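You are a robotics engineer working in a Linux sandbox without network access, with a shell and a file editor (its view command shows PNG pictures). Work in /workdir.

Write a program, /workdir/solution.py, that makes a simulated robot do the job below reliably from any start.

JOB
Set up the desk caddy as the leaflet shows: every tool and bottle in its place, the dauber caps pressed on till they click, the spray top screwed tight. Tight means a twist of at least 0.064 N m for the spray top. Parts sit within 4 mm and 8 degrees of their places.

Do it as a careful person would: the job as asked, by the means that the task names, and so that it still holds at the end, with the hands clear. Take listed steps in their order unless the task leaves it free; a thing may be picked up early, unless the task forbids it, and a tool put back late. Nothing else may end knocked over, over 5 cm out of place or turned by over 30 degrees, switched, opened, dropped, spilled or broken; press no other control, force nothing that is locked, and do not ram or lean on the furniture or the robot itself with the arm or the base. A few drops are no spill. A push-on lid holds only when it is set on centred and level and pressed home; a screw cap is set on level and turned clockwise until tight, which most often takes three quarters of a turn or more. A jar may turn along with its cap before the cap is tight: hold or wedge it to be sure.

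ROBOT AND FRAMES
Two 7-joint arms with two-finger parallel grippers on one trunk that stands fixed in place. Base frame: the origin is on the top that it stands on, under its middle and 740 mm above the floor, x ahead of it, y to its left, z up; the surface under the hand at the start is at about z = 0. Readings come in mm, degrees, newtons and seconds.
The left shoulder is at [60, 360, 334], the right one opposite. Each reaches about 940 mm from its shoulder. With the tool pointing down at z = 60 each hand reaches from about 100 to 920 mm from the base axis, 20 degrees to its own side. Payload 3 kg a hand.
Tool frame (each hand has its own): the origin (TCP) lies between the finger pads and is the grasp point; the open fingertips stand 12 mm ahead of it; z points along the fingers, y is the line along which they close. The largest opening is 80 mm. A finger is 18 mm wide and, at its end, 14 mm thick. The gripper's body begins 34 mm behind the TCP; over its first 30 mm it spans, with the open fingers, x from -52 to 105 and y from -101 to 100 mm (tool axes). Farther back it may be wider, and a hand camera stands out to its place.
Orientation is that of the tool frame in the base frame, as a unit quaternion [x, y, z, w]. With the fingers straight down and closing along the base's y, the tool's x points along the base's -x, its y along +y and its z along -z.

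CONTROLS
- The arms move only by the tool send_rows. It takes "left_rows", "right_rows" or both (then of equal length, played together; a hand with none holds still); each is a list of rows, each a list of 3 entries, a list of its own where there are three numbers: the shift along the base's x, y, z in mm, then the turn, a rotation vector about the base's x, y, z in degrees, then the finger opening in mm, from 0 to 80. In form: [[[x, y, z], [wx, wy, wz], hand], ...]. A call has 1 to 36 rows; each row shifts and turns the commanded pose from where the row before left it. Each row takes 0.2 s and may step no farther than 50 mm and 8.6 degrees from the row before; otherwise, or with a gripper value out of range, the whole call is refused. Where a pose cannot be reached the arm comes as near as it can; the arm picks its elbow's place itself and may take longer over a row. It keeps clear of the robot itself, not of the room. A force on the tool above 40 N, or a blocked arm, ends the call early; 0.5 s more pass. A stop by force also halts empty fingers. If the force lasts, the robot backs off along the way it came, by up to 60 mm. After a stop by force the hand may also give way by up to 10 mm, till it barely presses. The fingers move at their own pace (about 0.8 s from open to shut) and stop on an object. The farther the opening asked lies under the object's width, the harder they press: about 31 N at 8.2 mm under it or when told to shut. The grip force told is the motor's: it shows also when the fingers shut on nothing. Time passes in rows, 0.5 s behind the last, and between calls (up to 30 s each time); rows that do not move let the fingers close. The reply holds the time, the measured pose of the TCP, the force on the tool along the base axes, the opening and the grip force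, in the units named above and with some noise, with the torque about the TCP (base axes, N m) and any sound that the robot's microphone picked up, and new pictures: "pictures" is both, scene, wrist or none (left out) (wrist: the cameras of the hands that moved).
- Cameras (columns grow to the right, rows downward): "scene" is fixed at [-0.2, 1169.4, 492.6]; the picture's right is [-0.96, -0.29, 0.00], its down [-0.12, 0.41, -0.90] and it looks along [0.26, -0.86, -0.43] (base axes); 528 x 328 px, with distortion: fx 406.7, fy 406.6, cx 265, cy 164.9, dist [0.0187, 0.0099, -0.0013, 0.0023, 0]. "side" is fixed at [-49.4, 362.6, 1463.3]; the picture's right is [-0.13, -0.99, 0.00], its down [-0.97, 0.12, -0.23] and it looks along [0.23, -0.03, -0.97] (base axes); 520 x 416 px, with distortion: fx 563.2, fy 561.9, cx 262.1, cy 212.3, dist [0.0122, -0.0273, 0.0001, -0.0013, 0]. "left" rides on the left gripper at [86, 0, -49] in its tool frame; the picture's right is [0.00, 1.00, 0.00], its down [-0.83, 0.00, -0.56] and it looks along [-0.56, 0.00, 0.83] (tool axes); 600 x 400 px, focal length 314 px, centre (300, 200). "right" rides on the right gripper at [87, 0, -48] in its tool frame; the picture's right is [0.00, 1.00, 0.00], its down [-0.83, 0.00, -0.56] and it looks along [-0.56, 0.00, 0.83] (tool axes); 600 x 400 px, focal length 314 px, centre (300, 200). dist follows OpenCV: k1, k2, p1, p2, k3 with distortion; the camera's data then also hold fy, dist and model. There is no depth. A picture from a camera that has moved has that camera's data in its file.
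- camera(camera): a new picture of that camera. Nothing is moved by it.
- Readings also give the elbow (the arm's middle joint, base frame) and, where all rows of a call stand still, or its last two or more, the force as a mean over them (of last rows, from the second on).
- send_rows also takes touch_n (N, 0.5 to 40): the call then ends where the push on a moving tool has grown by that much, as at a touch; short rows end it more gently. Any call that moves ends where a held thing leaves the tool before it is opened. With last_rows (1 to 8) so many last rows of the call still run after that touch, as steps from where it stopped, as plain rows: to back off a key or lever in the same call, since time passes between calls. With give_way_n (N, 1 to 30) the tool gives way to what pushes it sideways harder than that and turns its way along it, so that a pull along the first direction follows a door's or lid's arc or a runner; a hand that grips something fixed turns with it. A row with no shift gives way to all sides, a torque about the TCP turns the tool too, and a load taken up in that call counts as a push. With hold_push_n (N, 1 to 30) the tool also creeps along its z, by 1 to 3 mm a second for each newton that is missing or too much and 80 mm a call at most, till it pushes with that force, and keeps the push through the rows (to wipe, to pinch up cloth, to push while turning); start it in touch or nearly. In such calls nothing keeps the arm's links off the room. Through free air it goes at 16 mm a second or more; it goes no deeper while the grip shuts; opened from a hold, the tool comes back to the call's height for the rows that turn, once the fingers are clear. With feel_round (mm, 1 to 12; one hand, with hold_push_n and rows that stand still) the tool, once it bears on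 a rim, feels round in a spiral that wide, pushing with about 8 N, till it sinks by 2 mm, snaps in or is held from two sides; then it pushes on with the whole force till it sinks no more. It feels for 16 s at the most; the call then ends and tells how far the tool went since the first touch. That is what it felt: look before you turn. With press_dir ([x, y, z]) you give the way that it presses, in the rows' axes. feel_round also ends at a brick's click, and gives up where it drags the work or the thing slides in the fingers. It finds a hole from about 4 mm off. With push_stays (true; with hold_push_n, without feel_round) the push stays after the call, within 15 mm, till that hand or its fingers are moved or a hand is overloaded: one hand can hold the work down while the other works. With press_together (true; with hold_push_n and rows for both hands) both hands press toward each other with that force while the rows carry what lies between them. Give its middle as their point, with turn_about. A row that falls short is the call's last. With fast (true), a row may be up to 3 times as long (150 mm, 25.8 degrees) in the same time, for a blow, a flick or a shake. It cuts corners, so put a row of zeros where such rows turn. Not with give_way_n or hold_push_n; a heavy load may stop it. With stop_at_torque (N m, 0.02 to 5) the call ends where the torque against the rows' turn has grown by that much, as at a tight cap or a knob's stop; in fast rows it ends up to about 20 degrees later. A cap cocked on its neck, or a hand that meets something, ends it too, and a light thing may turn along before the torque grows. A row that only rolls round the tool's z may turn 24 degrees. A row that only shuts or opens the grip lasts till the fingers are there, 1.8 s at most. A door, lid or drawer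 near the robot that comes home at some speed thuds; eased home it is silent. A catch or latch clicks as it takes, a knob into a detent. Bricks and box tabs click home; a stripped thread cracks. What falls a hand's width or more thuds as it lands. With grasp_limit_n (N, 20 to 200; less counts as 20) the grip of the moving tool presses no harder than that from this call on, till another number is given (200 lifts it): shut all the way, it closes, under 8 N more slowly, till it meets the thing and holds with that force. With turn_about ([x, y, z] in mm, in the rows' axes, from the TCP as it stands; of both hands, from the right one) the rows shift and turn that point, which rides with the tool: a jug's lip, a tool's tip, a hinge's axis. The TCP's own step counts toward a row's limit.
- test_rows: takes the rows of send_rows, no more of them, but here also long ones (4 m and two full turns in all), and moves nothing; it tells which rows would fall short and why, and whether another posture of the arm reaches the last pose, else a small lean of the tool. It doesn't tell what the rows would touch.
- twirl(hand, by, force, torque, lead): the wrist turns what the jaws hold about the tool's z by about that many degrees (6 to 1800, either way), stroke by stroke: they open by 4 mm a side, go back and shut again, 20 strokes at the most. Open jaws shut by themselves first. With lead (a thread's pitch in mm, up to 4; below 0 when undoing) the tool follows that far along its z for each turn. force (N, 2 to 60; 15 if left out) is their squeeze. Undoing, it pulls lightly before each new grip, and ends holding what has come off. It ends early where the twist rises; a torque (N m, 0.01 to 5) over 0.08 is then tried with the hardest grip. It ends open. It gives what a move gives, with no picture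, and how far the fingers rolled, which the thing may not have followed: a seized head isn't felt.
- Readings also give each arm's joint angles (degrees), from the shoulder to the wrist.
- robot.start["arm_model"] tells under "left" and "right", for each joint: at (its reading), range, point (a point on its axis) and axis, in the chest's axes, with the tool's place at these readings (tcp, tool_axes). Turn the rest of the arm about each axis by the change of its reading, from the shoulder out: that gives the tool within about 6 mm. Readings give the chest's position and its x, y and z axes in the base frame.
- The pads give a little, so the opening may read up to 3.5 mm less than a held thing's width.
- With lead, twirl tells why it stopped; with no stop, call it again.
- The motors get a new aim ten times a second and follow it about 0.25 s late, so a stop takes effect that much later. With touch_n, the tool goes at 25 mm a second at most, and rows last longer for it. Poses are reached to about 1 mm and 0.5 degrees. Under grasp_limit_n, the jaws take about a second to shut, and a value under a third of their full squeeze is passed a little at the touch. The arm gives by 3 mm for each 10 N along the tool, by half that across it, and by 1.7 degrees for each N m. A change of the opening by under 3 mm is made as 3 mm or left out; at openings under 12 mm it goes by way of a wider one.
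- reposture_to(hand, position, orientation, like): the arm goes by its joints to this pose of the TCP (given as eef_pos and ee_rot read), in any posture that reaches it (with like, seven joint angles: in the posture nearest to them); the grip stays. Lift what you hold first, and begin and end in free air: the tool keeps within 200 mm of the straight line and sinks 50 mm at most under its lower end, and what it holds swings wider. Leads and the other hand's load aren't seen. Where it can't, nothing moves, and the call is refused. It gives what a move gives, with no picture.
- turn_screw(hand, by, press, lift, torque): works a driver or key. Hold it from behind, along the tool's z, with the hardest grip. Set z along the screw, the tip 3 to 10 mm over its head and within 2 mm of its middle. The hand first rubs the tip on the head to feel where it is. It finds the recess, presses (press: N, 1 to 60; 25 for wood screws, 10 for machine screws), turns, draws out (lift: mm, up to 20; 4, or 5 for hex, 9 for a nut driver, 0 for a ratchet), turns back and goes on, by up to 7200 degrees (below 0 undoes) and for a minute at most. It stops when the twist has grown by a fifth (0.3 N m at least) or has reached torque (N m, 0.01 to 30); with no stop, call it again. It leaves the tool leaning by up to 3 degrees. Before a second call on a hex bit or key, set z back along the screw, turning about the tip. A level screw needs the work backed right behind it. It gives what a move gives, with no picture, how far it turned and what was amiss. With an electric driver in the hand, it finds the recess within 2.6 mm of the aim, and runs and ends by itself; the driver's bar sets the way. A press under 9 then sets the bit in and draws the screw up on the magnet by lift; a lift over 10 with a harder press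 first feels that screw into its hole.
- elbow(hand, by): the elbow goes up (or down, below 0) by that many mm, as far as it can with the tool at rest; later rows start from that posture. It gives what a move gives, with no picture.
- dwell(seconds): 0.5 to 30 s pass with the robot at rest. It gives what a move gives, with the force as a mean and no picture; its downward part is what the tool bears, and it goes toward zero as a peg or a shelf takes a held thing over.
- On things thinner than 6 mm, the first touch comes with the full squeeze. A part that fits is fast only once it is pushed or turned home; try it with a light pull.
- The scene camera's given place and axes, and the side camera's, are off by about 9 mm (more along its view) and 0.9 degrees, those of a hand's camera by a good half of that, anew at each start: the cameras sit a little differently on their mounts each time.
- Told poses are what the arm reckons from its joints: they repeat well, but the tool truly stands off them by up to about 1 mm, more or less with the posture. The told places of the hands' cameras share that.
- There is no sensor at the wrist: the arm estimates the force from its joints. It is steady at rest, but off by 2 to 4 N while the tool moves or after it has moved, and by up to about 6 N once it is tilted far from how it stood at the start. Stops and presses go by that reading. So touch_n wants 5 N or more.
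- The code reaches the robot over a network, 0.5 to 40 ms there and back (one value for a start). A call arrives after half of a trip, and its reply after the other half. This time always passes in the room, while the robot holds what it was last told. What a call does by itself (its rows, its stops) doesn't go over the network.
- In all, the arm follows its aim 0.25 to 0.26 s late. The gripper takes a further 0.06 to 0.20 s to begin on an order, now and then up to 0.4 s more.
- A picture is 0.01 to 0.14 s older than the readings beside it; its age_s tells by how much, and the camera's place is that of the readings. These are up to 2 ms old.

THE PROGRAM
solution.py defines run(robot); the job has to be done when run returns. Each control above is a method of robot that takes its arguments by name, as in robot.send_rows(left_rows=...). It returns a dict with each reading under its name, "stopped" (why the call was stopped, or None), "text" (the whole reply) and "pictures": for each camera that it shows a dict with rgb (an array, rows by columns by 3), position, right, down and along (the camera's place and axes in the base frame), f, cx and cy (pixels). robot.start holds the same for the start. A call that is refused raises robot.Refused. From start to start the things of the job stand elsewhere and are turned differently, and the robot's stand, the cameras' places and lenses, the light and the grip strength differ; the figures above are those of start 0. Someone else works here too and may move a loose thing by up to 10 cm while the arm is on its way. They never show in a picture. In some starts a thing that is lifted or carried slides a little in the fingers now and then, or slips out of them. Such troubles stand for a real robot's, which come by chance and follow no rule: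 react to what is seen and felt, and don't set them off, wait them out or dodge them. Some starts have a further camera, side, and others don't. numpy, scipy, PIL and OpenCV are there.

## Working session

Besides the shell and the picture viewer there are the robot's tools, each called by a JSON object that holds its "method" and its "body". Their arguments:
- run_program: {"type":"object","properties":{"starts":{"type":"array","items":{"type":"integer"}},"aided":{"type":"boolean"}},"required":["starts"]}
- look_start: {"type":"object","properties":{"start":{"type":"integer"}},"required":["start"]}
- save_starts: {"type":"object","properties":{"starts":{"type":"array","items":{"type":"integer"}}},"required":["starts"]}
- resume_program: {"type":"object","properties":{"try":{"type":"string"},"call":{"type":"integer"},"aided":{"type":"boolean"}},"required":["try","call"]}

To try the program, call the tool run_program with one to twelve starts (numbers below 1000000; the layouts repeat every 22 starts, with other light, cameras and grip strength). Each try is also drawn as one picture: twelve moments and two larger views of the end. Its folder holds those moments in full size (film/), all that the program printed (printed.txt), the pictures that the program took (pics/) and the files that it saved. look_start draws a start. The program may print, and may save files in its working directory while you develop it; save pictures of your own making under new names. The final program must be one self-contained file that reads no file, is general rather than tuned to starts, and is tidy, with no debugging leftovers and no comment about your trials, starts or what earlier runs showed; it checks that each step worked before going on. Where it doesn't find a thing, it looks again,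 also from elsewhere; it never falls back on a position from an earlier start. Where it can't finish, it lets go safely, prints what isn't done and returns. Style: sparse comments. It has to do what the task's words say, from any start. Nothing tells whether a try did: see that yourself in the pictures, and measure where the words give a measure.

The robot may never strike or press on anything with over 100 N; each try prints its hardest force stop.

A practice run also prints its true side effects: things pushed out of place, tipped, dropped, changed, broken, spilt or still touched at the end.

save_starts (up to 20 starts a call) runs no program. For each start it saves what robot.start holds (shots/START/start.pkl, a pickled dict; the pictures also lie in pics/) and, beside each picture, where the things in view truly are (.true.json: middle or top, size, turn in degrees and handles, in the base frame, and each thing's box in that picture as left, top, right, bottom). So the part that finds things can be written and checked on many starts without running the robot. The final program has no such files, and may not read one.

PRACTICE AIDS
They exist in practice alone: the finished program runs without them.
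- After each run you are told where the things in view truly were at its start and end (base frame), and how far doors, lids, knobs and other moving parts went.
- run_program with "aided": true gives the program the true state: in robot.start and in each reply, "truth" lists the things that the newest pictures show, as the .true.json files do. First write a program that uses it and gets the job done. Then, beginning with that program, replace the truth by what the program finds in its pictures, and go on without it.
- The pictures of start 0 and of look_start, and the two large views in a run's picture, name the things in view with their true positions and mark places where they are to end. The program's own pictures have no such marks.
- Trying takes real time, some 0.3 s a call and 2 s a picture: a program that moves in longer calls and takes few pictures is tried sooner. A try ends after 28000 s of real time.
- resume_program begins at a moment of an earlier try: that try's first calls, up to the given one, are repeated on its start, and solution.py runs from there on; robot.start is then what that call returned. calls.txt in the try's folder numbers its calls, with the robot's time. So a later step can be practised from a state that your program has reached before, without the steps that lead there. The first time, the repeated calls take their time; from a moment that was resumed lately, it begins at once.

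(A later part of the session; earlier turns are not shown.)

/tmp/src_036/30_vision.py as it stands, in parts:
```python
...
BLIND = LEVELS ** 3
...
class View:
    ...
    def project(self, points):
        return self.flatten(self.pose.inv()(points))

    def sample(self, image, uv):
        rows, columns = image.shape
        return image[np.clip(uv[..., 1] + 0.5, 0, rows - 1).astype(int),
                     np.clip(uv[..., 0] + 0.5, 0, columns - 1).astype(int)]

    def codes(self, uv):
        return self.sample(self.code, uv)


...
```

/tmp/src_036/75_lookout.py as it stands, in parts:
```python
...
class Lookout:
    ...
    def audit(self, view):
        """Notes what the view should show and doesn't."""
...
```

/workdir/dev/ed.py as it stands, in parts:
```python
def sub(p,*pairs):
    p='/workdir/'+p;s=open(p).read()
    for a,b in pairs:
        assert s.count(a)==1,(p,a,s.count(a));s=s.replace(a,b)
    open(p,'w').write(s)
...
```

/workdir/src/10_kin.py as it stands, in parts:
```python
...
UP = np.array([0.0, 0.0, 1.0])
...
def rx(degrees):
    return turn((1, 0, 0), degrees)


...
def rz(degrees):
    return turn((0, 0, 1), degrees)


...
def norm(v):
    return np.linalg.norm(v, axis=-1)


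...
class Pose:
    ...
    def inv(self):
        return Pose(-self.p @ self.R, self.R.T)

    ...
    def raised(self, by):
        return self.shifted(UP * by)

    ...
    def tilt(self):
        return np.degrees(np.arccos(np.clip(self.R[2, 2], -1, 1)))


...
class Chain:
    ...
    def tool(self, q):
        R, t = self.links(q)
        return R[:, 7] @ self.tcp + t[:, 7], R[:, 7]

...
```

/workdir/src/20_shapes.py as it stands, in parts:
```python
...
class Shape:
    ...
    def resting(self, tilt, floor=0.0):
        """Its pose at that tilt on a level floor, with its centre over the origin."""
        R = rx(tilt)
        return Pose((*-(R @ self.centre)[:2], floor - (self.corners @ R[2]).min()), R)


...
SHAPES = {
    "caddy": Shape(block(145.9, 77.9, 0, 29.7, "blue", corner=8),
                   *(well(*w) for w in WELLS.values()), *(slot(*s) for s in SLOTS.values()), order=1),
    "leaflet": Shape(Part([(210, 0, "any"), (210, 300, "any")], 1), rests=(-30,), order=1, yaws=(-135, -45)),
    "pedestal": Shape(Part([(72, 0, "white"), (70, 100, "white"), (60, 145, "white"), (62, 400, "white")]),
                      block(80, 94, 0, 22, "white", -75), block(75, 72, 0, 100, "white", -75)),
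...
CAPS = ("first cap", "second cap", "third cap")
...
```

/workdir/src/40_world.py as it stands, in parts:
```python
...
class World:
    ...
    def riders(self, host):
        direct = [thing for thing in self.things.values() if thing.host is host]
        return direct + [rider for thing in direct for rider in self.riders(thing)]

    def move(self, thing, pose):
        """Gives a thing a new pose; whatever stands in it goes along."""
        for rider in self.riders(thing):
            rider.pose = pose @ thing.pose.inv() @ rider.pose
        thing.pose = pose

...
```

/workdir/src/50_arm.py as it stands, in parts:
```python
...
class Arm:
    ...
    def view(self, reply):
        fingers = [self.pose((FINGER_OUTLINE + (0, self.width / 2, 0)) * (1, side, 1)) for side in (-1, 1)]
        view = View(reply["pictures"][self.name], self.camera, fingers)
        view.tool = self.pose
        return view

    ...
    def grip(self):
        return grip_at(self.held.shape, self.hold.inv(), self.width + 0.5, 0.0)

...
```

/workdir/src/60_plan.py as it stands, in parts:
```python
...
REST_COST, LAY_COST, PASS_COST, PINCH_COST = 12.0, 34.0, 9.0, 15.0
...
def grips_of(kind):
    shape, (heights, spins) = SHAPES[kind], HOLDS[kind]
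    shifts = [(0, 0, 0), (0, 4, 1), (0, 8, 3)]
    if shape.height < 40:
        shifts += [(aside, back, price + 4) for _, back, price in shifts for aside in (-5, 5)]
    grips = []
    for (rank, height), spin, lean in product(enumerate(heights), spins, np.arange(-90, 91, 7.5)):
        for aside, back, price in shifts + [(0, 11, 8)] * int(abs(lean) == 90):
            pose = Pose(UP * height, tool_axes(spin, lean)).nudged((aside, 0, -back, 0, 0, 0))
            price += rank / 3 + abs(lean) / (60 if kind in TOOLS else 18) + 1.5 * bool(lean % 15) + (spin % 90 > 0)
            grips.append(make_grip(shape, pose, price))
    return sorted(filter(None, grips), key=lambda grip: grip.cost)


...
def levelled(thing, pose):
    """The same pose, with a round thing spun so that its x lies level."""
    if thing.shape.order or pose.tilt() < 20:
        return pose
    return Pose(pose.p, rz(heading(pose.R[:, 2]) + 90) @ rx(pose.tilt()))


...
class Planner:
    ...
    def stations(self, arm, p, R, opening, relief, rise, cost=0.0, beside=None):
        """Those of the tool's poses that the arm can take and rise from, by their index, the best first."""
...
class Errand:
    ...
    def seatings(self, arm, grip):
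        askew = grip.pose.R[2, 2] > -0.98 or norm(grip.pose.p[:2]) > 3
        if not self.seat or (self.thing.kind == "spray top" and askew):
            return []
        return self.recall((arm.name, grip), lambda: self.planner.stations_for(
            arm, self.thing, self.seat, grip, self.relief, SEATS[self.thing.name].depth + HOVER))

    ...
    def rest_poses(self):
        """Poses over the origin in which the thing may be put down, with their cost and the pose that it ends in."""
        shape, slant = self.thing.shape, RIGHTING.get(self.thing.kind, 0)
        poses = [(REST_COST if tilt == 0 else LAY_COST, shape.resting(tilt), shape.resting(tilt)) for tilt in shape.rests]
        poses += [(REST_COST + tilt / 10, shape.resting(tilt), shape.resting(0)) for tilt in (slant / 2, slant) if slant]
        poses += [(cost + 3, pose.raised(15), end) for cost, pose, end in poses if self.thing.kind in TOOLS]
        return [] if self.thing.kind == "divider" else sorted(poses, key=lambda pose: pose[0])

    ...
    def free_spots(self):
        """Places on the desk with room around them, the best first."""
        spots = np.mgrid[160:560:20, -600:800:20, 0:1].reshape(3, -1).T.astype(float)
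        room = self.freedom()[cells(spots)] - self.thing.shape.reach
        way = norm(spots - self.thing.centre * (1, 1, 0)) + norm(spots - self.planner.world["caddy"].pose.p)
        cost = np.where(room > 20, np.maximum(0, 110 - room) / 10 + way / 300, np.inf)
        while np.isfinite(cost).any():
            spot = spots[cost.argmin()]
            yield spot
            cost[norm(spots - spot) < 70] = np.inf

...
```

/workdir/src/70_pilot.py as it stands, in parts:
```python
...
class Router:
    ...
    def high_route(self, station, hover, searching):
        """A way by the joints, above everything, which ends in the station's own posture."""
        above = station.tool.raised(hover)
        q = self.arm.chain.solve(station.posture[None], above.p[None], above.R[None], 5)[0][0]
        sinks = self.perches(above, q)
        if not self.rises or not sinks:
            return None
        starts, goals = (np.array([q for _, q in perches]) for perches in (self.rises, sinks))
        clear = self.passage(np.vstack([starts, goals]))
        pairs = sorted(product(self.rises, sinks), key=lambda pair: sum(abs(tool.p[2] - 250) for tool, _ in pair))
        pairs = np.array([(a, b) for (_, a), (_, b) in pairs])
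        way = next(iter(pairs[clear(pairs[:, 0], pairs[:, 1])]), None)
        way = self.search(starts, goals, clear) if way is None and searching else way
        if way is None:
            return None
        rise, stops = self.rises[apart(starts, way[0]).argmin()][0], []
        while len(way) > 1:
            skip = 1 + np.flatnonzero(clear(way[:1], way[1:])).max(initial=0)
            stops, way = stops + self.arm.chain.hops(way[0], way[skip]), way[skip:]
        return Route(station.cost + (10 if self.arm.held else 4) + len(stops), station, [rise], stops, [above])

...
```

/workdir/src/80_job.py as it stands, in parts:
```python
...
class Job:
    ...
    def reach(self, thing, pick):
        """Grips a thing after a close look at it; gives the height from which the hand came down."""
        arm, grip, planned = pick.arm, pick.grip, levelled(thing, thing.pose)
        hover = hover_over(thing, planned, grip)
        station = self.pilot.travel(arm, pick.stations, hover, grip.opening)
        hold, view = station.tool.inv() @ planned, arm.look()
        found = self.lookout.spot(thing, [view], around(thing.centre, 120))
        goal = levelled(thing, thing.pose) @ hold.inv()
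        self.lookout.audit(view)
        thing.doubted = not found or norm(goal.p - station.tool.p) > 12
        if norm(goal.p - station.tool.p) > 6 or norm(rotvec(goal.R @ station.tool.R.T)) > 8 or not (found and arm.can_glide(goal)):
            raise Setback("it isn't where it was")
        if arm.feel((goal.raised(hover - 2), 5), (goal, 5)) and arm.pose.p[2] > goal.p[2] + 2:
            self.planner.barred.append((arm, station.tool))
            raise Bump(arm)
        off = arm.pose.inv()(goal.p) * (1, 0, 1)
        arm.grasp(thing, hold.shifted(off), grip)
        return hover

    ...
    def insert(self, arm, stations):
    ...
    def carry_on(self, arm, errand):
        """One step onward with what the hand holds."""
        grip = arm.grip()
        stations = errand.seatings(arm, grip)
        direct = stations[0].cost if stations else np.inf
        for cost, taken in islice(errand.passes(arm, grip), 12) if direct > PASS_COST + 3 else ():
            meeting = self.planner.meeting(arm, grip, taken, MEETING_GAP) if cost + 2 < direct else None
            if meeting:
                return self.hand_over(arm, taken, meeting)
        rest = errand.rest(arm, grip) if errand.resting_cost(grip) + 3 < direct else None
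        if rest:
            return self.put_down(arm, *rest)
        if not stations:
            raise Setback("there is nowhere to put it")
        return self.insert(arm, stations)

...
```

```bash
cd /workdir && cat src/50_arm.py src/40_world.py
```

```text
# ---------------------------------------------------------------- arms

# Boxes in the tool's frame; a finger's y counts outward from its pad.
FINGER = np.array([((-9, 0, -4), (9, 14.5, 12)), ((-10, 0, -12), (10, 18, -4)), ((-10, 0, -20), (10, 22, -12)),
                   ((-11, 2, -34), (11, 27, -20))], float)
PALM = np.array([((-21, -102, -50), (21, 102, -34)), ((-26, -102, -75), (26, 102, -50)),
                 ((-32, -102, -105), (32, 102, -75)), ((-52, -18, -86), (-20, 18, -42)),
                 ((82, -16, -54), (99, 16, -46)), ((72, -16, -64), (106, 16, -54)), ((72, -16, -88), (111, 16, -64)),
                 ((20, -8, -100), (75, 8, -60))], float)
FINGER_OUTLINE = np.array([(side * x, y, z) for side in (-1, 1) for x, y, z in (
    (9, 0, 12), (9, 14, 12), (9, 0, -6), (11, 20, -6), (12, 4, -30), (15, 60, -34))], float)
ROUND = unit(np.array([way for way in product((-1.0, 0, 1), repeat=3) if any(way)]))
EYE = Pose((86, 0, -49), ry(-34.2))

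Station = namedtuple("Station", "cost tool posture strain")
Grip = namedtuple("Grip", "pose width opening cost play", defaults=[4.5])


class Setback(Exception):
    """A step that didn't go as planned."""


class Impasse(Setback):
    """A step that won't go better if it is tried again."""


class NoWay(Setback):
    """A move that wasn't begun."""


class Bump(Setback):
    """The hand or its load met something at this place."""

    def __init__(self, arm):
        super().__init__(f"the {arm.name} hand met something")
        self.place = arm.pose.p


class Dropped(Setback):
    def __init__(self, arm):
        super().__init__(f"it slipped out of the {arm.name} hand")
        self.arm = arm


def finger_boxes(opening):
    one = FINGER + (0, opening / 2, 0)
    return np.vstack([one, np.sort(one * (1, -1, 1), axis=1)])


def within(boxes, points, margin):
    points = points[..., None, :]
    return ((points > boxes[:, 0] - margin) & (points < boxes[:, 1] + margin)).all(-1).any(-1)


def box_cloud(boxes, step):
    clouds = []
    for low, high in boxes:
        axes = [np.linspace(a, b, int(np.ceil((b - a) / step)) + 1) for a, b in zip(low, high)]
        grid = np.stack(np.meshgrid(*axes), -1).reshape(-1, 3)
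        clouds.append(grid[((grid == low) | (grid == high)).any(1)])
    cloud = np.vstack(clouds)
    return cloud[~within(boxes, cloud, -0.5)].astype(np.float32)


@cache
def finger_cloud(opening):
    return box_cloud(finger_boxes(opening), 9)


PALM_CLOUD = box_cloud(PALM, 14)


def grip_at(shape, pose, width, cost):
    """A grip whose opening also lets the fingers rise past a round thing's head."""
    body = shape.parts[0]
    head = 0 if shape.order else 2 * body.half[body.z > pose.p[2]].max(initial=0)
    return Grip(pose, width, min(80, 2 * round(max(width + 10, head + 5, 16) / 2)), cost)


def backed(tool, by):
    return tool.shifted(-by * tool.R[:, 2])


class Arm:
    def __init__(self, name, robot, readings):
        self.name, self.robot, self.readings = name, robot, readings
        self.chain = Chain(robot.start["arm_model"][name], np.array(robot.start["chest position"]))
        self.camera, self.opening = Camera(), 80.0
        self.held = self.hold = self.taken = self.slid = None
        self.heard, self.trail, self.refused, self.balks = "", [], [], 0
        self.side = np.sign(self.chain.shoulder[1])
        self.berth, self.far_berth = (self.station_towards(bearing * self.side) for bearing in (70, 150))

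    def station_towards(self, bearing):
        tool = Pose(self.chain.shoulder * (1, 1, 0) + rz(bearing) @ (420, 0, 380), tool_axes(bearing))
        return Station(0.0, tool, self.chain.postures(tool.p[None], tool.R[None])[0][0, 0], 0.0)

    def reading(self, name):
        return np.array(self.readings[f"{self.name}_{name}"], float)

    @property
    def pose(self):
        return Pose(self.reading("eef_pos"), Rotation.from_quat(self.reading("ee_rot")).as_matrix())

    @property
    def posture(self):
        return self.reading("joint angles")

    @property
    def width(self):
        return float(self.reading("width"))

    def at(self, station):
        return norm(self.pose.p - station.tool.p) < 30

    @property
    def parked(self):
        return self.at(self.berth) or self.at(self.far_berth)

    def load(self):
        """Points over what it holds, and over where that may have slid to, in the tool's frame."""
        holds = (self.hold, self.slid or self.hold) if self.held else ()
        return np.vstack([np.zeros((0, 3)), *(hold(self.held.shape.points[::25]) for hold in holds)])

    def cloud(self, opening=None):
        """Points over the hand and its load, with the fingers as they are and at this opening."""
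        widths = {round(self.width), round(self.width if opening is None else opening)}
        return np.vstack([PALM_CLOUD, *map(finger_cloud, widths), self.load()]).astype(np.float32)

    def screens(self):
        """The corners of each box that the hand is made of."""
        boxes = np.vstack([PALM, finger_boxes(self.width)])
        return [self.pose(list(product(*box.T))) for box in boxes]

    def link_screens(self):
        """Points round each ball of the arm's links."""
        balls = self.chain.balls(self.posture[None])[0]
        return [ball + 0.85 * radius * ROUND for ball, radius in zip(balls, LINK_BALLS[:, 4])]

    def sees(self, point):
        x, y, z = (self.pose @ EYE).inv()(point)
        return abs(x) < 0.55 * z and abs(y) < 0.85 * z

    def call(self, control, **arguments):
        reply = getattr(self.robot, control)(**arguments)
        self.readings.update(reply)
        self.heard += str(reply.get("heard", ""))
        if self.held:
            self.held.pose = self.pose @ self.hold
        return reply

    def rows(self, start, pose, mm, degrees=8.0):
        n = steps_between(start, pose, mm, degrees)
        return [[((pose.p - start.p) / n).tolist(), (rotvec(pose.R @ start.R.T) / n).tolist(), self.opening]] * n

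    def still(self, count):
        return [[[0, 0, 0], [0, 0, 0], self.opening]] * count

    def send(self, rows, pictures=None, **options):
        for first in range(0, len(rows), 36):
            wanted = {"pictures": pictures} if pictures and first + 36 >= len(rows) else {}
            reply = self.call("send_rows", **{f"{self.name}_rows": rows[first:first + 36]}, **wanted, **options)
            if reply["stopped"]:
                break
        self.mind_load(reply)
        return reply

    def mind_load(self, reply):
        if self.held and "left the tool" in (reply["stopped"] or ""):
            raise Dropped(self)

    def can_glide(self, *path):
        rows = [row for a, b in zip([self.pose, *path], path) for row in self.rows(a, b, 900, 90)]
        return "fall short" not in self.robot.test_rows(**{f"{self.name}_rows": rows})["text"]

    def glide(self, *path, mm=40.0, opening=None, look=False):
        """Moves through free air, with a new opening after the first leg; gives the camera's view there if asked."""
        rows = []
        for a, b in zip([self.pose, *path], path):
            rows += self.rows(a, b, mm)
            self.trail.append((a, None))
            self.opening = self.opening if opening is None else opening
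        reply = self.send(rows + self.still(2 * look), "wrist" if look else None)
        if reply["stopped"]:
            raise Bump(self)
        if path and norm(self.pose.p - path[-1].p) > 8:
            self.send(self.rows(path[-1], self.pose.raised(5), mm))
            raise Bump(self)
        return self.view(reply) if look else None

    def retrace(self):
        """Goes back along its trail."""
        for by_rows, stops in groupby(self.trail[::-1], lambda stop: stop[1] is None):
            if by_rows:
                self.glide(*(tool for tool, _ in stops))
            elif not all(self.swing(*stop, piecemeal=True) for stop in stops):
                return

    def look(self):
        return self.glide(look=True)

    def view(self, reply):
        fingers = [self.pose((FINGER_OUTLINE + (0, self.width / 2, 0)) * (1, side, 1)) for side in (-1, 1)]
        view = View(reply["pictures"][self.name], self.camera, fingers)
        view.tool = self.pose
        return view

    def feel(self, *legs, force=8.0):
        """Goes to each (pose, mm a row) till it touches something; tells whether it did."""
        starts = [self.pose, *(pose for pose, _ in legs)]
        rows = [row for start, (pose, mm) in zip(starts, legs) for row in self.rows(start, pose, mm, 2)]
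        return bool(self.send(rows + self.still(1), touch_n=force)["stopped"])

    def push(self, rows, force, **options):
        return self.send(rows, hold_push_n=force, press_dir=[0, 0, -1], **options)

    def set_fingers(self, opening):
        self.opening = float(np.clip(opening, 0, 80))
        self.send(self.still(1))

    def grasp(self, thing, hold, grip):
        """Shuts the fingers on a thing that should be at this pose in the tool's frame."""
        self.set_fingers(0)
        if abs(self.width + 0.5 - grip.width) > grip.play:
            raise Setback(f"the {self.name} hand shut to {self.width:.0f} mm, not {grip.width:.0f}")
        level = rz(heading(self.pose.R[:, 1]) - 90)
        self.held, self.hold, self.taken = thing, hold, (hold, Pose(R=self.pose.R.T @ level))
        self.heard, self.slid, self.balks, thing.host = "", None, 0, None

    def grip(self):
        return grip_at(self.held.shape, self.hold.inv(), self.width + 0.5, 0.0)

    def ease(self):
        """Takes the push off the tool."""
        for _ in range(3):
            force = self.reading("contact_force")[2]
            if force > 5:
                self.send([[[0, 0, 0.22 * (force - 2)], [0, 0, 0], self.opening]] * 2)

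    def let_go(self, opening):
        self.held = None
        self.set_fingers(opening)

    def swing(self, tool, posture, piecemeal=False):
        """Goes by the joints, or in pieces if the robot won't do it in one; tells whether it got there."""
        start = self.pose, self.posture
        try:
            reply = self.call("reposture_to", hand=self.name, position=tool.p.tolist(), like=posture.tolist(),
                              orientation=Rotation.from_matrix(tool.R).as_quat().tolist())
        except self.robot.Refused:
            return piecemeal and self.swing_in_pieces(tool, posture)
        self.trail.append(start)
        self.mind_load(reply)
        if reply["stopped"]:
            raise Bump(self)
        return True

    def swing_in_pieces(self, tool, posture):
        if apart(self.posture, posture) > 150:
            middle = (self.posture + posture) / 2
            stops = (Pose(*(v[0] for v in self.chain.tool(middle[None]))), middle), (tool, posture)
            return all(self.swing(*stop, piecemeal=True) for stop in stops)
        if self.can_glide(tool):
            self.glide(tool)
            return True
        self.refused.append(posture)
        return False
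# ---------------------------------------------------------------- world

CELL, COARSE = 2.0, 5
GRID_LOW, GRID_SIZE = np.array([-400.0, -1100.0]), np.array([650, 1100])
DESK = np.array([-40.0, -850.0]), np.array([720.0, 900.0])


def cells(points):
    return tuple(np.moveaxis(np.clip((points[..., :2] - GRID_LOW) / CELL, 0, GRID_SIZE - 1).astype(int), -1, 0))


def widen(heights, mm):
    n = int(round(mm / CELL))
    square = int(round(0.41 * n))
    heights = cv2.dilate(heights, np.ones((2 * square + 1,) * 2, np.uint8))
    return cv2.dilate(heights, cv2.getStructuringElement(cv2.MORPH_CROSS, (3, 3)), iterations=n - square)


def stamp(heights, points):
    np.maximum.at(heights, cells(points), points[:, 2].astype(np.float32))


class Relief:
    """The height of whatever stands on the desk. What is clear of it stays clear when it is lifted."""

    def __init__(self, heights):
        self.widened = {0: heights}

    def height(self, points, margin=0):
        if margin not in self.widened:
            self.widened[margin] = widen(self.widened[0], margin)
        return self.widened[margin][cells(points)]

    def hides(self, points, eye):
        path = points[:, None] + unit(eye - points)[:, None] * np.arange(3, 200, 2.5)[:, None]
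        nearer = norm(path - points[:, None]) < norm(eye - points)[:, None]
        return (nearer & (path[..., 2] < self.height(path) - 1.5)).any(1)


def by_handle(pose, views, relief):
    """The cup's pose, turned to where its handle shows."""
    views = [view.without(pose(SHAPES["cup"].parts[0].corners.reshape(-1, 3)), edge=1) for view in views]
    yaws, points = np.arange(0, 360, 3.0), pose(HANDLE.skin[0])
    shown = max(np.mean((view.codes(view.project(points)[0]) != BLIND) & ~relief.hides(points, view.pose.p))
                for view in views)
    score = match(HANDLE, np.tile(pose.p, (len(yaws), 1)), pose.R @ rz(yaws), views)
    best = score.argmax() if score.max() > max(score[0] + 0.1, 0.2 if shown > 0.4 else 0.45) else 0
    return pose @ flat_pose(0, 0, 0, yaws[best])


class Thing:
    def __init__(self, name):
        self.name, self.kind = name, "cap" if name in CAPS else name
        self.shape = SHAPES[self.kind]
        self.pose = self.host = self.last_place = None
        self.fast = self.doubted = False
        self.twists = []

    @property
    def centre(self):
        return self.pose(self.shape.centre)

    @property
    def seated(self):
        return self.host is not None and self.name in SEATS and self.host.name == SEATS[self.name].host


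class World:
    def __init__(self, shoulders):
        self.things = {name: Thing(name) for name in ("caddy", "leaflet", *STANDS, *SEATS)}
        self.wall = 630.0
        self.robot, self.keep_out = np.zeros((2, *GRID_SIZE), np.float32)
        stamp(self.robot, SHAPES["mast"].points)
        for shoulder in shoulders:
            stamp(self.robot, SHAPES["pedestal"].points + shoulder * (1, 1, 0))
            stamp(self.keep_out, SHAPES["keep-out"].points + shoulder * (1, 1, 0))
        self.clutter = np.full(GRID_SIZE, 280, np.float32)
        self.bulk = np.zeros(GRID_SIZE, bool)

    def __getitem__(self, name):
        return self.things[name]

    def riders(self, host):
        direct = [thing for thing in self.things.values() if thing.host is host]
        return direct + [rider for thing in direct for rider in self.riders(thing)]

    def move(self, thing, pose):
        """Gives a thing a new pose; whatever stands in it goes along."""
        for rider in self.riders(thing):
            rider.pose = pose @ thing.pose.inv() @ rider.pose
        thing.pose = pose

    def place(self, thing, pose):
        """Notes a thing that has turned up somewhere new."""
        if thing.name in SEATS or thing.pose is None:
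            self.lose(thing, pose.p)
        else:
            self.move(thing, pose)
        thing.pose, thing.doubted, thing.fast, thing.twists = pose, False, False, []
        self.explain_clutter(thing)

    def lose(self, thing, near):
        for lost in (*self.riders(thing), thing):
            lost.pose, lost.host, lost.last_place, lost.doubted = None, None, near, False

    def seat(self, thing):
        """Where a thing belongs, once its host is in place too."""
        host = self[SEATS[thing.name].host]
        return (self.seat(host) if host.name in SEATS and not host.seated else host.pose) @ SEATS[thing.name].place

    def relief(self, *without, clutter=True, as_seated=()):
        heights = self.robot.copy()
        if clutter:
            heights = np.max([heights, self.keep_out, self.clutter], 0)
            heights[int((self.wall - GRID_LOW[0]) / CELL):] = 2000
        for thing in self.things.values():
            if thing in as_seated:
                stamp(heights, self.seat(thing)(thing.shape.points))
            elif thing.pose is not None and thing not in without:
                stamp(heights, thing.pose(thing.shape.points))
        return Relief(heights)

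    def map_clutter(self, views):
        """Outlines, from the bare desk that shows around it, all that is neither desk nor a known thing."""
        step, levels = CELL * COARSE, np.arange(0, 290, 20.0)
        size = GRID_SIZE // COARSE
        floor = np.dstack([*np.meshgrid(*(GRID_LOW[k] + step * (np.arange(size[k]) + 0.5) for k in (0, 1)), indexing="ij"),
                           np.zeros(size)])
        voxels = floor[:, :, None] + levels[:, None] * UP
        free = np.zeros(voxels.shape[:3], bool)
        for view in views:
            bare = cv2.erode((LIKENESS[view.code, 0] > 0.5).astype(np.uint8), np.ones((3, 3), np.uint8))
            uv, depth = view.project(voxels)
            free |= (view.sample(bare, uv) > 0) & (depth > 0)
        known = self.relief(clutter=False).height(floor, 16) > 0
        strange = cv2.morphologyEx((~free[..., 0] & ~known).astype(np.uint8), cv2.MORPH_OPEN, np.ones((2, 2), np.uint8),
                                   anchor=(0, 0))
        strange[floor[..., 0] < DESK[0][0]] = 0
        heights = strange * np.minimum(np.cumprod(~free, 2).sum(2) * 20 + 10, 280)
        bulk = cv2.morphologyEx(strange, cv2.MORPH_OPEN, np.ones((9, 9), np.uint8))
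        self.clutter, bulk = (np.kron(v, np.ones((COARSE, COARSE))).astype(np.float32) for v in (heights, bulk))
        self.clutter, self.bulk = widen(self.clutter, 6), widen(bulk, 8) > 0

    def explain_clutter(self, thing):
        """Takes a thing that has been found out of the clutter."""
        footprint = np.zeros(GRID_SIZE, np.float32)
        footprint[cells(thing.pose(thing.shape.points))] = 1
        self.clutter[(widen(footprint, 60) > 0) & ~self.bulk] = 0

    def likeness(self, thing, pose, views, relief):
        """How far the thing's colours show where it would be seen, and how much of it would be seen."""
        P, N, C = thing.shape.skin
        total = weight = 0.0
        for view in views:
            eye = view.pose.p
            ray = unit(pose.inv()(eye) - P)
            uv, depth = view.project(pose(P))
            code = view.codes(uv)
            k = np.flatnonzero(((ray * N).sum(1) > 0.2) & (code != BLIND) & (depth > 10))
            path = P[k, None] + ray[k, None] * np.geomspace(2, 2 * thing.shape.reach, 10)[:, None]
            k = k[~thing.shape.holds(path).any(1) & ~relief.hides(pose(P[k]), eye)]
            total, weight = total + LENIENT[code[k], C[k]].sum(), weight + len(k)
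        return total / max(weight, 1), weight / len(P)

    def settle(self, thing, pose, views, relief, slack=3.0):
        """Fits a thing that rests on a level floor; gives its pose and how sure it is."""
        turning = thing.shape.order > 0 or pose.tilt() > 20
        if thing.kind == "cup" and pose.tilt() < 20:
            pose = by_handle(fit(thing.shape, pose, views, (slack, slack, 0, 0, 0, 0), slack=slack)[0], views, relief)
        sigma = (slack, slack, 0.3, 0.1, 0.1, 60 * slack / thing.shape.reach * turning)
        fitted, support = fit(thing.shape, pose, views, sigma, hidden=relief.hides, slack=slack)
        R = rz(twist(fitted.R @ pose.R.T)) @ pose.R
        level = Pose(fitted(thing.shape.centre) - R @ thing.shape.centre, R).at_height(pose.p[2])
        return level, support * self.likeness(thing, fitted, views, relief)[0]

    def find(self, thing, views, area=DESK, rests=None, shape=None):
        """The likeliest place of a thing that nothing else is known to take up, and how sure it is."""
        shape, leaflet = shape or thing.shape, self["leaflet"]
        if area is DESK and leaflet.pose is not None:
            views = [view.without(leaflet.pose(leaflet.shape.corners), edge=1) for view in views]
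        relief = self.relief(thing, *self.riders(thing), clutter=False)
        rests = rests or [shape.resting(shape.rests[0])]
        floor = max(rest(shape.corners)[:, 2].min() for rest in rests)

        def allowed(points):
            borne = (relief.height(points) < floor + 4) & (relief.height(points, 20) > floor - 4)
            return borne & ~(self.bulk[cells(points)] & (shape.reach < 150))

        best = None, 0.0
        for score, pose in search(shape, views, *area, rests, allowed):
            skin = pose(shape.skin[0])
            if np.mean(skin[:, 2] < relief.height(skin) - 3) < 0.3 and score > 0.15:
                model = copy.copy(thing)
                model.shape = shape
                pose, sure = self.settle(model, pose, views, relief, max(4.0, shape.reach / 12))
                if np.sqrt(sure * score) > best[1]:
                    best = pose, np.sqrt(sure * score)
        return best
```

```bash
cd /workdir && cat src/20_shapes.py | sed -n 1,267p | cut -c1-170 | grep -n -E "def |class |cap|rests|SEATS|STANDS|LOADED" | head -70; cat dev/t_mouth.py
```

```text
38:def spread_along(counts):
44:class Part:
47:    def __init__(self, rows, depth=None, corner=0.3, at=Pose(), hollow=False, rim=None):
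75:    def placed(self, pose):
80:    def holds(self, points, margin=0.0):
86:    def faces(self, step):
100:    def edges(self, step, rng):
113:def hole(x, y, rows, **shape):
117:def block(half_x, half_y, low, high, colour, x=0.0, y=0.0, **shape):
121:class Shape:
122:    """A thing's form and colours. rests: the tilts about its x at which it can stand or lie."""
124:    def __init__(self, *parts, rests=(0,), order=0, grain=None, yaws=(0, 360)):
126:        self.parts, self.rests, self.order, self.yaws = parts, rests, order, yaws
150:    def holds(self, points, margin=0.0):
154:    def resting(self, tilt, floor=0.0):
160:def dauber_shape(body):
163:                       (8.4, 78, "slate")]), rests=(0, 90))
166:def rod(start, end, radius, colour):
171:def well(x, y, radius):
175:def slot(x, y, half_x, half_y):
192:    "leaflet": Shape(Part([(210, 0, "any"), (210, 300, "any")], 1), rests=(-30,), order=1, yaws=(-135, -45)),
204:                           (69, 77, "card"), (62, 80, "card")], 1.5, rim="ply"), rests=(0, 90), order=2),
208:    "cap": Shape(Part([(16, 0, "frost"), (16.1, 17.6, "white"), (14.2, 19, "white")]), rests=(0, 90)),
210:                                 (7.2, 67, "navy"), (7.1, 78.7, "navy")]), rests=(0, 90)),
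212:                          (11, 79, "lilac"), (8.3, 82, "lilac")]), rests=(0, 90)),
214:                            (8, 62, "red")]), rests=(0, 90)),
216:                             (6.7, 33, "black"), (5.5, 34, "black")]), rests=(105, 0)),
219:                              (2, 57, "steel")]), rests=(0, 72)),
224:                 *HANDLE.parts, rests=(0, 90, -90), order=1),
226:                            (4, 122, "white")]), rests=(90,)),
228:                                (1, 145, "hair")]), rests=(90,)),
230:                             (8, 164, "hair")]), rests=(90,)),
232:                   rests=(90,), order=2),
234:                     rests=(90,), order=2),
238:STANDS = {
244:LOADED = {stand: Shape(*SHAPES[stand].parts, *(part.placed(pose) for name, pose in load.items()
246:          for stand, load in STANDS.items()}
251:CAPS = ("first cap", "second cap", "third cap")
254:def in_caddy(*names):
259:SEATS = {
261:    **{cap: Seat(dauber, Pose((0, 0, 65.5)), 13) for cap, dauber in zip(CAPS, DAUBERS)},
import sys; sys.path.insert(0,'/workdir/dev')
from st import *
import st
def ratio(pose,view,z):
    a=rz(np.arange(0,360,10.))[:,:,0];out=[]
    for r in (3,7,10,14.7):
        uv=view.project(pose(a*r+UP*z))[0];ok=view.codes(uv)!=BLIND
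        out.append(view.sample(view.rgb.mean(2),uv)[ok])
    if min(map(len,out))<12: return None
    inner=np.concatenate(out[:3]);return np.percentile(inner,(20,50))/np.percentile(out[3],70),np.percentile(out[3],70)
for n in sys.argv[1:]:
    L=logof(n);res=[]
    for i in picidx(n):
        if not 60<i<(740 if '299' in n else 330): continue
        w=L[min(i+1,len(L)-1)]['world']
        j=None
        for c in CAPS:
            p,h,f=w['things'][c]
            if p is None or h: continue
            j=j or state(n,i,True);v=j.view;t=j.world[c];e=t.pose.inv()(v.pose.p)-UP*19
            if norm(e)<330 and e[2]/norm(e)>.35:
                pose=t.pose if any(a.held is t for a in j.arms) else j.world.settle(t,t.pose,[v],j.world.relief(t,clutter=False))[0]
                if j.world.likeness(t,pose,[v],j.world.relief(t,clutter=False))[0]<.4: continue
                r=ratio(pose,v,19)
                if r: res.append((r[0][0],'%d%s d%d a%d %.2f/%.2f'%(i,c[0],norm(e),np.degrees(np.arccos(e[2]/norm(e))),*r[0])))
    res.sort();print(n[-3:],len(res),' | '.join(r[1] for r in res[:14 if '299' in n else 3]));st._LC.clear()
```

```bash
cd /workdir && grep -n -E "def |class " src/30_vision.py; sed -n '/^class View/,/^def /p' src/30_vision.py | head -75
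```

```text
12:def tints(rgb):
17:def colour_table(leeway):
38:class Camera:
39:    def __init__(self):
42:    def balance(self, rgb):
57:class View:
58:    def __init__(self, picture, camera, screens=()):
72:    def without(self, *screens, edge=9):
85:    def pose(self):
88:    def flatten(self, local):
92:    def project(self, points):
95:    def sample(self, image, uv):
100:    def codes(self, uv):
104:def match(shape, p, R, views, count=160):
119:        def share(points, heed, *colours):
133:def shake(pose, frame, x):
139:def polish(shape, pose, views, sigma, frame=None, rounds=5, count=120):
151:def search(shape, views, low, high, rests, allowed, keep=4):
191:def outline(shape, pose, view, hidden=None):
221:def find_edges(view, uv, normal, inner, outer, reach):
245:def image_pull(view, uv, depth, normal):
250:def place_by_fingers(views):
274:def fit(shape, pose, views, sigma, frame=None, hidden=None, slack=2.5, cameras=()):
class View:
    def __init__(self, picture, camera, screens=()):
        rgb, self.camera = np.ascontiguousarray(picture["rgb"]), camera
        self.f, self.middle = picture["f"], np.array([picture["cx"], picture["cy"]]) - 0.5
        if "dist" in picture:
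            K = np.array([[self.f, 0, self.middle[0]], [0, picture["fy"], self.middle[1]], [0, 0, 1]])
            rgb = cv2.undistort(rgb, K, np.asarray(picture["dist"], float))
        axes = np.array([picture["right"], picture["down"], picture["along"]], float).T
        self.told = Pose(picture["position"], Rotation.from_matrix(axes).as_matrix())
        self.rgb = rgb
        level = np.sqrt(cv2.GaussianBlur(camera.balance(rgb), (0, 0), 0.7) / 400)
        self.code = (np.minimum(level * LEVELS, LEVELS - 1).astype(int) @ [LEVELS ** 2, LEVELS, 1]).astype(np.uint16)
        self.code[[0, -1]] = self.code[:, [0, -1]] = BLIND
        self.code = self.without(*screens).code

    def without(self, *screens, edge=9):
        """The same view, blind wherever one of these clouds of points shows."""
        view = copy.copy(self)
        view.code = self.code.copy()
        for points in screens:
            uv, depth = self.project(points)
            if (depth > 5).any():
                hull = cv2.convexHull(uv[depth > 5].astype(np.int32))
                cv2.fillConvexPoly(view.code, hull, BLIND)
                cv2.polylines(view.code, [hull], True, BLIND, edge)
        return view

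    @property
    def pose(self):
        return self.told @ self.camera.error

    def flatten(self, local):
        depth = local[..., 2]
        return local[..., :2] * (self.f / np.maximum(depth, 1e-3))[..., None] + self.middle, depth

    def project(self, points):
        return self.flatten(self.pose.inv()(points))

    def sample(self, image, uv):
        rows, columns = image.shape
        return image[np.clip(uv[..., 1] + 0.5, 0, rows - 1).astype(int),
                     np.clip(uv[..., 0] + 0.5, 0, columns - 1).astype(int)]

    def codes(self, uv):
        return self.sample(self.code, uv)


def match(shape, p, R, views, count=160):
```

```bash
cd /workdir && sed -n 121,160p src/20_shapes.py; sed -n 186,267p src/20_shapes.py | cut -c1-150
```

```text
class Shape:
    """A thing's form and colours. rests: the tilts about its x at which it can stand or lie."""

    def __init__(self, *parts, rests=(0,), order=0, grain=None, yaws=(0, 360)):
        rng = np.random.default_rng(0)
        self.parts, self.rests, self.order, self.yaws = parts, rests, order, yaws
        self.corners = np.vstack([part.corners.reshape(-1, 3) for part in parts])
        self.size = np.ptp(self.corners, axis=0)
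        self.grain = grain or float(np.clip(np.sort(self.size)[1] / 5, 3, 14))
        self.height = self.corners[:, 2].max()
        self.centre = UP * self.height / 2
        self.reach = norm(self.corners - self.centre).max()
        P, N, C, area = (np.concatenate(v) for v in zip(*(part.faces(1.6) for part in parts)))
        bare = ~self.holds(P + 0.3 * N) & self.holds(P - 0.3 * N, 0.2)
        self.points = P[bare]
        k = rng.choice(len(P), 400, p=area * bare / (area * bare).sum())
        self.skin = P[k], N[k], C[k]
        self.colour = np.bincount(C[k], 1.05 + N[k, 2]).argmax()
        step = np.clip(self.reach / 40, 1.5, 5)
        edges = [np.concatenate(v) for v in zip(*(part.edges(step, rng) for part in parts))]
        P, _, n1, n2, c1, c2, bulging = edges
        out = unit(n1 + n2)
        bare = ~self.holds(P + 0.6 * out) & self.holds(P - 0.6 * out, 0.3)
        self.edges = [v[bare & ~np.isin(c1, RAGGED) & ~np.isin(c2, RAGGED)] for v in edges]
        halo = P + out * np.clip(self.reach / 15, 3, 8)
        share = bare * bulging * ~self.holds(halo, 2) * (0.3 + norm(n1 - n2))
        k = rng.choice(len(P), 400, p=share / share.sum())
        self.halo = halo[k], n1[k], n2[k], c1[k]

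    def holds(self, points, margin=0.0):
        solid = np.any([part.holds(points, margin) for part in self.parts if not part.hollow], 0)
        return solid & ~np.any([part.holds(points, -margin) for part in self.parts if part.hollow], 0)

    def resting(self, tilt, floor=0.0):
        """Its pose at that tilt on a level floor, with its centre over the origin."""
        R = rx(tilt)
        return Pose((*-(R @ self.centre)[:2], floor - (self.corners @ R[2]).min()), R)


def dauber_shape(body):
HANDLE = Shape(*(rod(a, b, 3.6, "rose") for a, b in pairwise(
    [(-28, 0, 67), (-43, 0, 67), (-49, 0, 61), (-49, 0, 44), (-43, 0, 38), (-28, 0, 37)])))

SHAPES = {
    "caddy": Shape(block(145.9, 77.9, 0, 29.7, "blue", corner=8),
                   *(well(*w) for w in WELLS.values()), *(slot(*s) for s in SLOTS.values()), order=1),
    "leaflet": Shape(Part([(210, 0, "any"), (210, 300, "any")], 1), rests=(-30,), order=1, yaws=(-135, -45)),
    "pedestal": Shape(Part([(72, 0, "white"), (70, 100, "white"), (60, 145, "white"), (62, 400, "white")]),
                      block(80, 94, 0, 22, "white", -75), block(75, 72, 0, 100, "white", -75)),
    "keep-out": Shape(Part([(95, 0, "any"), (95, 135, "any"), (78, 165, "any")])),
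    "mast": Shape(Part([(50, 0, "black"), (50, 50, "black"), (40, 50, "black"), (40, 90, "black")]),
                  block(68, 27, 88, 107, "black", 3), rod((-20, 0, 100), (-190, 0, 800), 24, "black")),
    "holder": Shape(block(68.5, 19.5, 0, 20, "wood", corner=4), order=2),
    "rack": Shape(*(block(108, 5, 0, 14, "wood", y=y) for y in (-45, 45)),
                  *(block(5, 45, 0, 6, "wood", x=x) for x in (-93, 93)),
                  *(block(2, 6, 14, 20, "wood", x + dx, y) for x in (-88, 0, 90) for dx in (-12, 12) for y in (-45, 45)),
                  order=2),
    "divider": Shape(Part([(54.8, 0, "card"), (54.8, 25, "card"), (69, 25, "card"), (72, 27, "card"), (72, 70, "card"),
                           (69, 77, "card"), (62, 80, "card")], 1.5, rim="ply"), rests=(0, 90), order=2),
    "black dauber": dauber_shape("black"),
    "teal dauber": dauber_shape("teal"),
    "pink dauber": dauber_shape("pink"),
    "cap": Shape(Part([(16, 0, "frost"), (16.1, 17.6, "white"), (14.2, 19, "white")]), rests=(0, 90)),
    "spritz bottle": Shape(Part([(14.8, 0, "navy"), (16.8, 2, "navy"), (16.8, 54, "navy"), (15.2, 60.8, "navy"),
                                 (7.2, 67, "navy"), (7.1, 78.7, "navy")]), rests=(0, 90)),
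    "mister": Shape(Part([(9.3, 0, "glaze"), (11, 2, "glaze"), (11, 8, "lilac"), (11, 56, "glaze"), (11, 61, "lilac"),
                          (11, 79, "lilac"), (8.3, 82, "lilac")]), rests=(0, 90)),
    "scrubber": Shape(Part([(13.8, 0, "pale"), (15.6, 2, "pale"), (15.6, 43, "red"), (17, 52, "red"), (15, 59, "red"),
                            (8, 62, "red")]), rests=(0, 90)),
    "spray top": Shape(Part([(11.2, 0, "black"), (11.2, 14.6, "black"), (9.5, 16, "black"), (7.3, 16, "black"),
                             (6.7, 33, "black"), (5.5, 34, "black")]), rests=(105, 0)),
    "dome brush": Shape(Part([(17.8, 0, "tan"), (18, 23, "mirror"), (22.3, 23, "mirror"), (26.1, 29, "mirror"),
                              (25.3, 40, "steel"), (22.8, 46, "steel"), (17, 52, "steel"), (9, 56, "steel"),
                              (2, 57, "steel")]), rests=(0, 72)),
    "cup": Shape(Part([(26, 0, "rose"), (28.5, 3, "rose"), (29.3, 7.5, "glaze"), (29.4, 26.7, "rose"),
                       (28.7, 70, "rose"), (27.5, 78.3, "rose")]),
                 hole(0, 0, [(25.7, 70, "white"), (25.8, 70, "rose"), (25.8, 78.2, "rose")]),
                 *(hole(x, y, [(r, 6, "bore"), (r, 70, "white")]) for x, y, r in CUP_HOLES.values()),
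                 *HANDLE.parts, rests=(0, 90, -90), order=1),
    "glue pen": Shape(Part([(3, 0, "mint"), (5.6, 3, "mint"), (5.6, 86, "white"), (5.6, 120, "white"),
                            (4, 122, "white")]), rests=(90,)),
    "detail brush": Shape(Part([(3, 0, "denim"), (4.8, 3, "denim"), (4.6, 110, "chrome"), (3.5, 130, "hair"),
                                (1, 145, "hair")]), rests=(90,)),
    "mop brush": Shape(Part([(4, 0, "black"), (6, 3, "black"), (6, 112.7, "chrome"), (6.5, 130, "hair"), (11.5, 150, "hair"),
                             (8, 164, "hair")]), rests=(90,)),
    "ruler": Shape(Part([(9, 0, "cream"), (11, 2, "cream"), (11, 148, "cream"), (9, 150, "cream")], 1.5),
                   rests=(90,), order=2),
    "creaser": Shape(Part([(7, 0, "ivory"), (9, 2, "ivory"), (9, 100, "ivory"), (6, 116, "ivory"), (1, 130, "ivory")], 2.5),
                     rests=(90,), order=2),
}

# How things lie on their stands before the job.
STANDS = {
    "rack": {name: Pose((x, -65, z), rx(-90)) for name, x, z in (
        ("mop brush", 91, 20), ("ruler", 46, 15.5), ("glue pen", 1, 19.6), ("creaser", -42, 16.5),
        ("detail brush", -87, 18.8))},
    "holder": {"divider": Pose((0, 0, 4))},
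}
LOADED = {stand: Shape(*SHAPES[stand].parts, *(part.placed(pose) for name, pose in load.items()
                                               for part in SHAPES[name].parts), order=1, grain=6)
          for stand, load in STANDS.items()}

# Where everything belongs, in the leaflet's order, and how deep it goes in there.
Seat = namedtuple("Seat", "host place depth")
DAUBERS = ("black dauber", "teal dauber", "pink dauber")
CAPS = ("first cap", "second cap", "third cap")


def in_caddy(*names):
    return {name: Seat("caddy", flat_pose(*{**WELLS, **SLOTS}[name][:2], FLOOR, 90 * (name == "divider")), 24)
            for name in names}


SEATS = {
    **in_caddy("divider", *DAUBERS),
    **{cap: Seat(dauber, Pose((0, 0, 65.5)), 13) for cap, dauber in zip(CAPS, DAUBERS)},
    **in_caddy("spritz bottle", "mister", "scrubber"),
    "spray top": Seat("spritz bottle", Pose((0, 0, 73.5)), 6),
    **in_caddy("dome brush", "cup"),
    **{name: Seat("cup", Pose((x, y, 6)), 72) for name, (x, y, _) in CUP_HOLES.items()},
    **in_caddy("creaser", "ruler"),
}
```

```bash
cd /workdir && cat > /tmp/e1.py <<'EOF'
import sys; sys.path.insert(0,'/workdir/dev')
from ed import *
sub('src/40_world.py',
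('''class Thing:
    def __init__(self, name):
        self.name, self.kind = name, "cap" if name in CAPS else name
        self.shape = SHAPES[self.kind]
        self.pose = self.host = self.last_place = None
''','''def by_mouth(pose, view):
    """A standing cap's pose, turned over if need be: from near by, its hollow shows darker than its rim."""
    upright = pose if pose.tilt() < 90 else pose @ CAP_OVER
    eye, shades = upright.inv()(view.pose.p) - CAP_OVER.p, []
    for radii in ((3, 7, 10), (14.7,)):
        rings = np.vstack([radius * rz(np.arange(0, 360, 10.0))[:, :, 0] for radius in radii])
        uv = view.project(upright(rings + CAP_OVER.p))[0]
        shades.append(view.sample(view.rgb.mean(2), uv)[view.codes(uv) != BLIND])
    if upright.tilt() > 20 or not 0.35 * norm(eye) < eye[2] or norm(eye) > 200 or min(map(len, shades)) < 24:
        return pose
    return upright @ CAP_OVER if np.median(shades[0]) < 0.87 * np.percentile(shades[1], 70) else upright


class Thing:
    def __init__(self, name):
        self.name, self.kind = name, "cap" if name in CAPS else name
        self.shape = SHAPES[self.kind]
        self.pose = self.host = self.last_place = None
        self.last_axis = UP
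'''),
('''            self.move(thing, pose)
        thing.pose, thing.doubted''','''            self.move(thing, pose)
        if thing.kind == "cap" and pose.R[:, 2] @ thing.last_axis < -0.5:
            pose = pose @ CAP_OVER
        thing.pose, thing.doubted'''),
('''        for lost in (*self.riders(thing), thing):
''','''        for lost in (*self.riders(thing), thing):
            lost.last_axis = lost.last_axis if lost.pose is None else lost.pose.R[:, 2]
'''))
sub('src/20_shapes.py',
('''CAPS = ("first cap", "second cap", "third cap")
''','''CAPS = ("first cap", "second cap", "third cap")
CAP_OVER = Pose(UP * SHAPES["cap"].height, rx(180))
'''))
sub('src/60_plan.py',
('''    return sorted(filter(None, grips), key=lambda grip: grip.cost)
''','''    grips = sorted(filter(None, grips), key=lambda grip: grip.cost)
    return grips + [grip._replace(pose=CAP_OVER @ grip.pose) for grip in grips if kind == "cap" and grip.pose.R[2, 2] > -0.9]
'''),
('''        askew = grip.pose.R[2, 2] > -0.98 or norm(grip.pose.p[:2]) > 3
        if not self.seat or (self.thing.kind == "spray top" and askew):
''','''        kind, upright = self.thing.kind, -grip.pose.R[2, 2]
        askew = (kind == "spray top" and (upright < 0.98 or norm(grip.pose.p[:2]) > 3)) or (kind == "cap" and upright < 0.77)
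        if not self.seat or askew:
'''),
('''        poses += [(cost + 3, pose.raised(15), end)''','''        poses += [(LAY_COST + 2, shape.resting(105), shape.resting(90))] * (self.thing.kind == "cap")
        poses += [(cost + 3, pose.raised(15), end)'''),
('''np.maximum(0, 110 - room) / 10 + way / 300, np.inf)''','''np.maximum(0, 110 - room) / 10 + way / 300 + (spots[:, 1] > 700), np.inf)'''))
sub('src/70_pilot.py',
('''        pairs = sorted(product(self.rises, sinks), key=lambda pair: sum(abs(tool.p[2] - 250) for tool, _ in pair))
''','''        height = 150 if self.arm.held else 250
        pairs = sorted(product(self.rises, sinks), key=lambda pair: sum(abs(tool.p[2] - height) for tool, _ in pair))
'''))
sub('src/80_job.py',
('''        goal = levelled(thing, thing.pose) @ hold.inv()
        self.lookout.audit(view)''','''        if found and thing.kind == "cap":
            thing.pose = by_mouth(thing.pose, view)
        goal = levelled(thing, thing.pose) @ hold.inv()
        self.lookout.audit(view)'''),
('''        direct = stations[0].cost if stations else np.inf
''','''        direct = stations[0].cost if stations and arm.balks < 3 else np.inf
'''))
EOF
python /tmp/e1.py && python dev/build.py dev && cat dev/hooks.py | head -70 && sed -n 1,60p dev/t_plan2.py
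```

```text
_wrap(Job,'take',lambda s,t,p:f'{t.name} {p.arm.name} {_gd(p.grip.pose)} c{p.cost:.1f} at {_pd(t.pose)}')
_wrap(Job,'insert',lambda s,a,st:f'{a.held.name} {a.name} {_gd(a.hold.inv())} c{st[0].cost:.1f}')
_wrap(Job,'hand_over',lambda s,a,g,st:f'{a.held.name} {a.name} {_gd(a.hold.inv())} -> {_gd(g.pose)}')
_wrap(Job,'put_down',lambda s,a,st,p:f'{a.held.name} {a.name} {_pd(p)}')
_wrap(Job,'shove',lambda s,t,a,st,sh:f'{t.name} {a.name} {sh.round()}')
_wrap(Job,'abandon',lambda s,a:a.held.name)
_wrap(Job,'press',lambda s,c:c.name)
_wrap(Job,'set_aside',lambda s,c:c.name)
_wrap(Job,'screw',lambda s,a:'',lambda s,r,a:(s.world['spray top'].fast,np.round([np.mean(s.world['spray top'].twists[k:k+8]) for k in range(0,len(s.world['spray top'].twists),8)],2)))
_wrap(Job,'aim',None,lambda s,r,a:f'{(r[0].p-a.pose.p).round(1)} {rotvec(r[0].R@a.pose.R.T).round(1)} {r[1]}')
_wrap(Lookout,'seek',lambda s,t,*a:t.name,lambda s,r,t,*a:_pd(t.pose))
_wrap(Lookout,'inspect',lambda s:'')
_wrap(Lookout,'calibrate',None,lambda s,r,*a:str([np.r_[x.camera.error.p,rotvec(x.camera.error.R)].round(1).tolist() for x in s.arms])+_pd(s.world['caddy'].pose))
_wrap(World,'find',None,lambda s,r,t,*a,**k:f'{t.name} {_pd(r[0])} {r[1]:.2f}')
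_sight=Lookout.sight
def _sight2(s,t,v,*a):
    p0=t.pose;pose,sure=s.world.settle(t,t.pose,v,s.world.relief(t,clutter=False))
    _say('  sight',t.name,(pose(t.shape.centre)-p0(t.shape.centre)).round(1),'%.1f'%twist(pose.R@p0.R.T),'%.2f'%sure);return _sight(s,t,v,*a)
Lookout.sight=_sight2
_ch=Lookout.check_hold
def _ch2(s,a,v,*x,**k):
    h0,t0=a.taken[0],a.taken;r=_ch(s,a,v,*x,**k);t=a.held;rel=s.world.relief(t,clutter=False)
    _say('  hold',(a.taken[1].R.T@(a.hold.p-h0.p)).round(1),rotvec(a.hold.R@h0.R.T).round(1),'like %.2f'%s.world.likeness(t,t.pose,v,rel)[0],'own' if v[0].camera is a.camera else 'wit%d'%len(v),'w',a.width,'SLID'*(a.taken is not t0),'suspect %s'%(a.taken[1].R.T@(a.slid.p-h0.p)).round(1) if a.slid else '');return r
Lookout.check_hold=_ch2
_wrap(Arm,'feel',None,lambda s,r,*l,**k:f'{r} left {(s.pose.p-l[-1][0].p).round(1)} F{s.reading("contact_force").round()}')
_wrap(Arm,'push',None,lambda s,r,*l,**k:f'{s.pose.p.round(1)} Fz{s.reading("contact_force")[2]:.0f} Tz{s.reading("wrist_torque")[2]} {(r["stopped"] or "")[:150]}')
_wrap(Pilot,'travel',None,lambda s,r,a,*l,**k:f'{a.name} {a.pose.p.round()} c{r.cost:.1f} q{a.posture.round().astype(int).tolist()}')
_wrap(Lookout,'audit',None,lambda s,r,v:[t.name for t in s.world.things.values() if t.doubted])
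"""decision logic only: teleports things; t_plan2.py run,run"""
import sys; sys.path.insert(0,'/workdir/dev')
from t_pinch import *
for n in sys.argv[1:]:
    j=first(n);W=j.world;P=j.planner;out=[];t0=time.time()
    from fake import setq
    for a in j.arms: a.held=None;setq(a,a.berth.posture)
    W.explain_clutter(W['leaflet'])
    def away(t):
        E=Errand(P,t);t.pose=t.shape.resting(t.shape.rests[0]).shifted(next(E.free_spots()));t.host=None
    seat=[False]
    def take(t,pk):
        out.append((f'{t.name[:5]}:{pk.arm.name[0]}{pk.cost:.0f}/{pk.stations[0].cost:.0f}'+'P'*(pk.grip.play>5)+'A'*(not seat[-1])) if pk.cost>15 or not seat[-1] else '')
        if seat[-1] and pk.grip.play<5: t.pose,t.host,t.fast=W.seat(t),W[SEATS[t.name].host],True
        else: away(t)
    def shove(t,a,s,sh): out.append(f'shove {t.name}');t.pose=t.pose.shifted(sh)
    step=j.step
    def step2(t,to):
        seat.append(to)
        try: return step(t,to)
        except Setback as e: out.append(f'!!{t.name}');raise
        finally: seat.pop()
    def seek(t): raise Impasse('unseen')
    j.take,j.shove,j.step,j.abandon=take,shove,step2,lambda a:0;j.lookout.take_stock=j.lookout.inspect=lambda:0;j.lookout.seek=seek
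    import io,contextlib
    with contextlib.redirect_stdout(io.StringIO()): j.work()
    print(n[-3:],'L%d'%(int(n.split('start')[1])%22),'%.0fs'%(time.time()-t0),*filter(None,out),flush=True)
```

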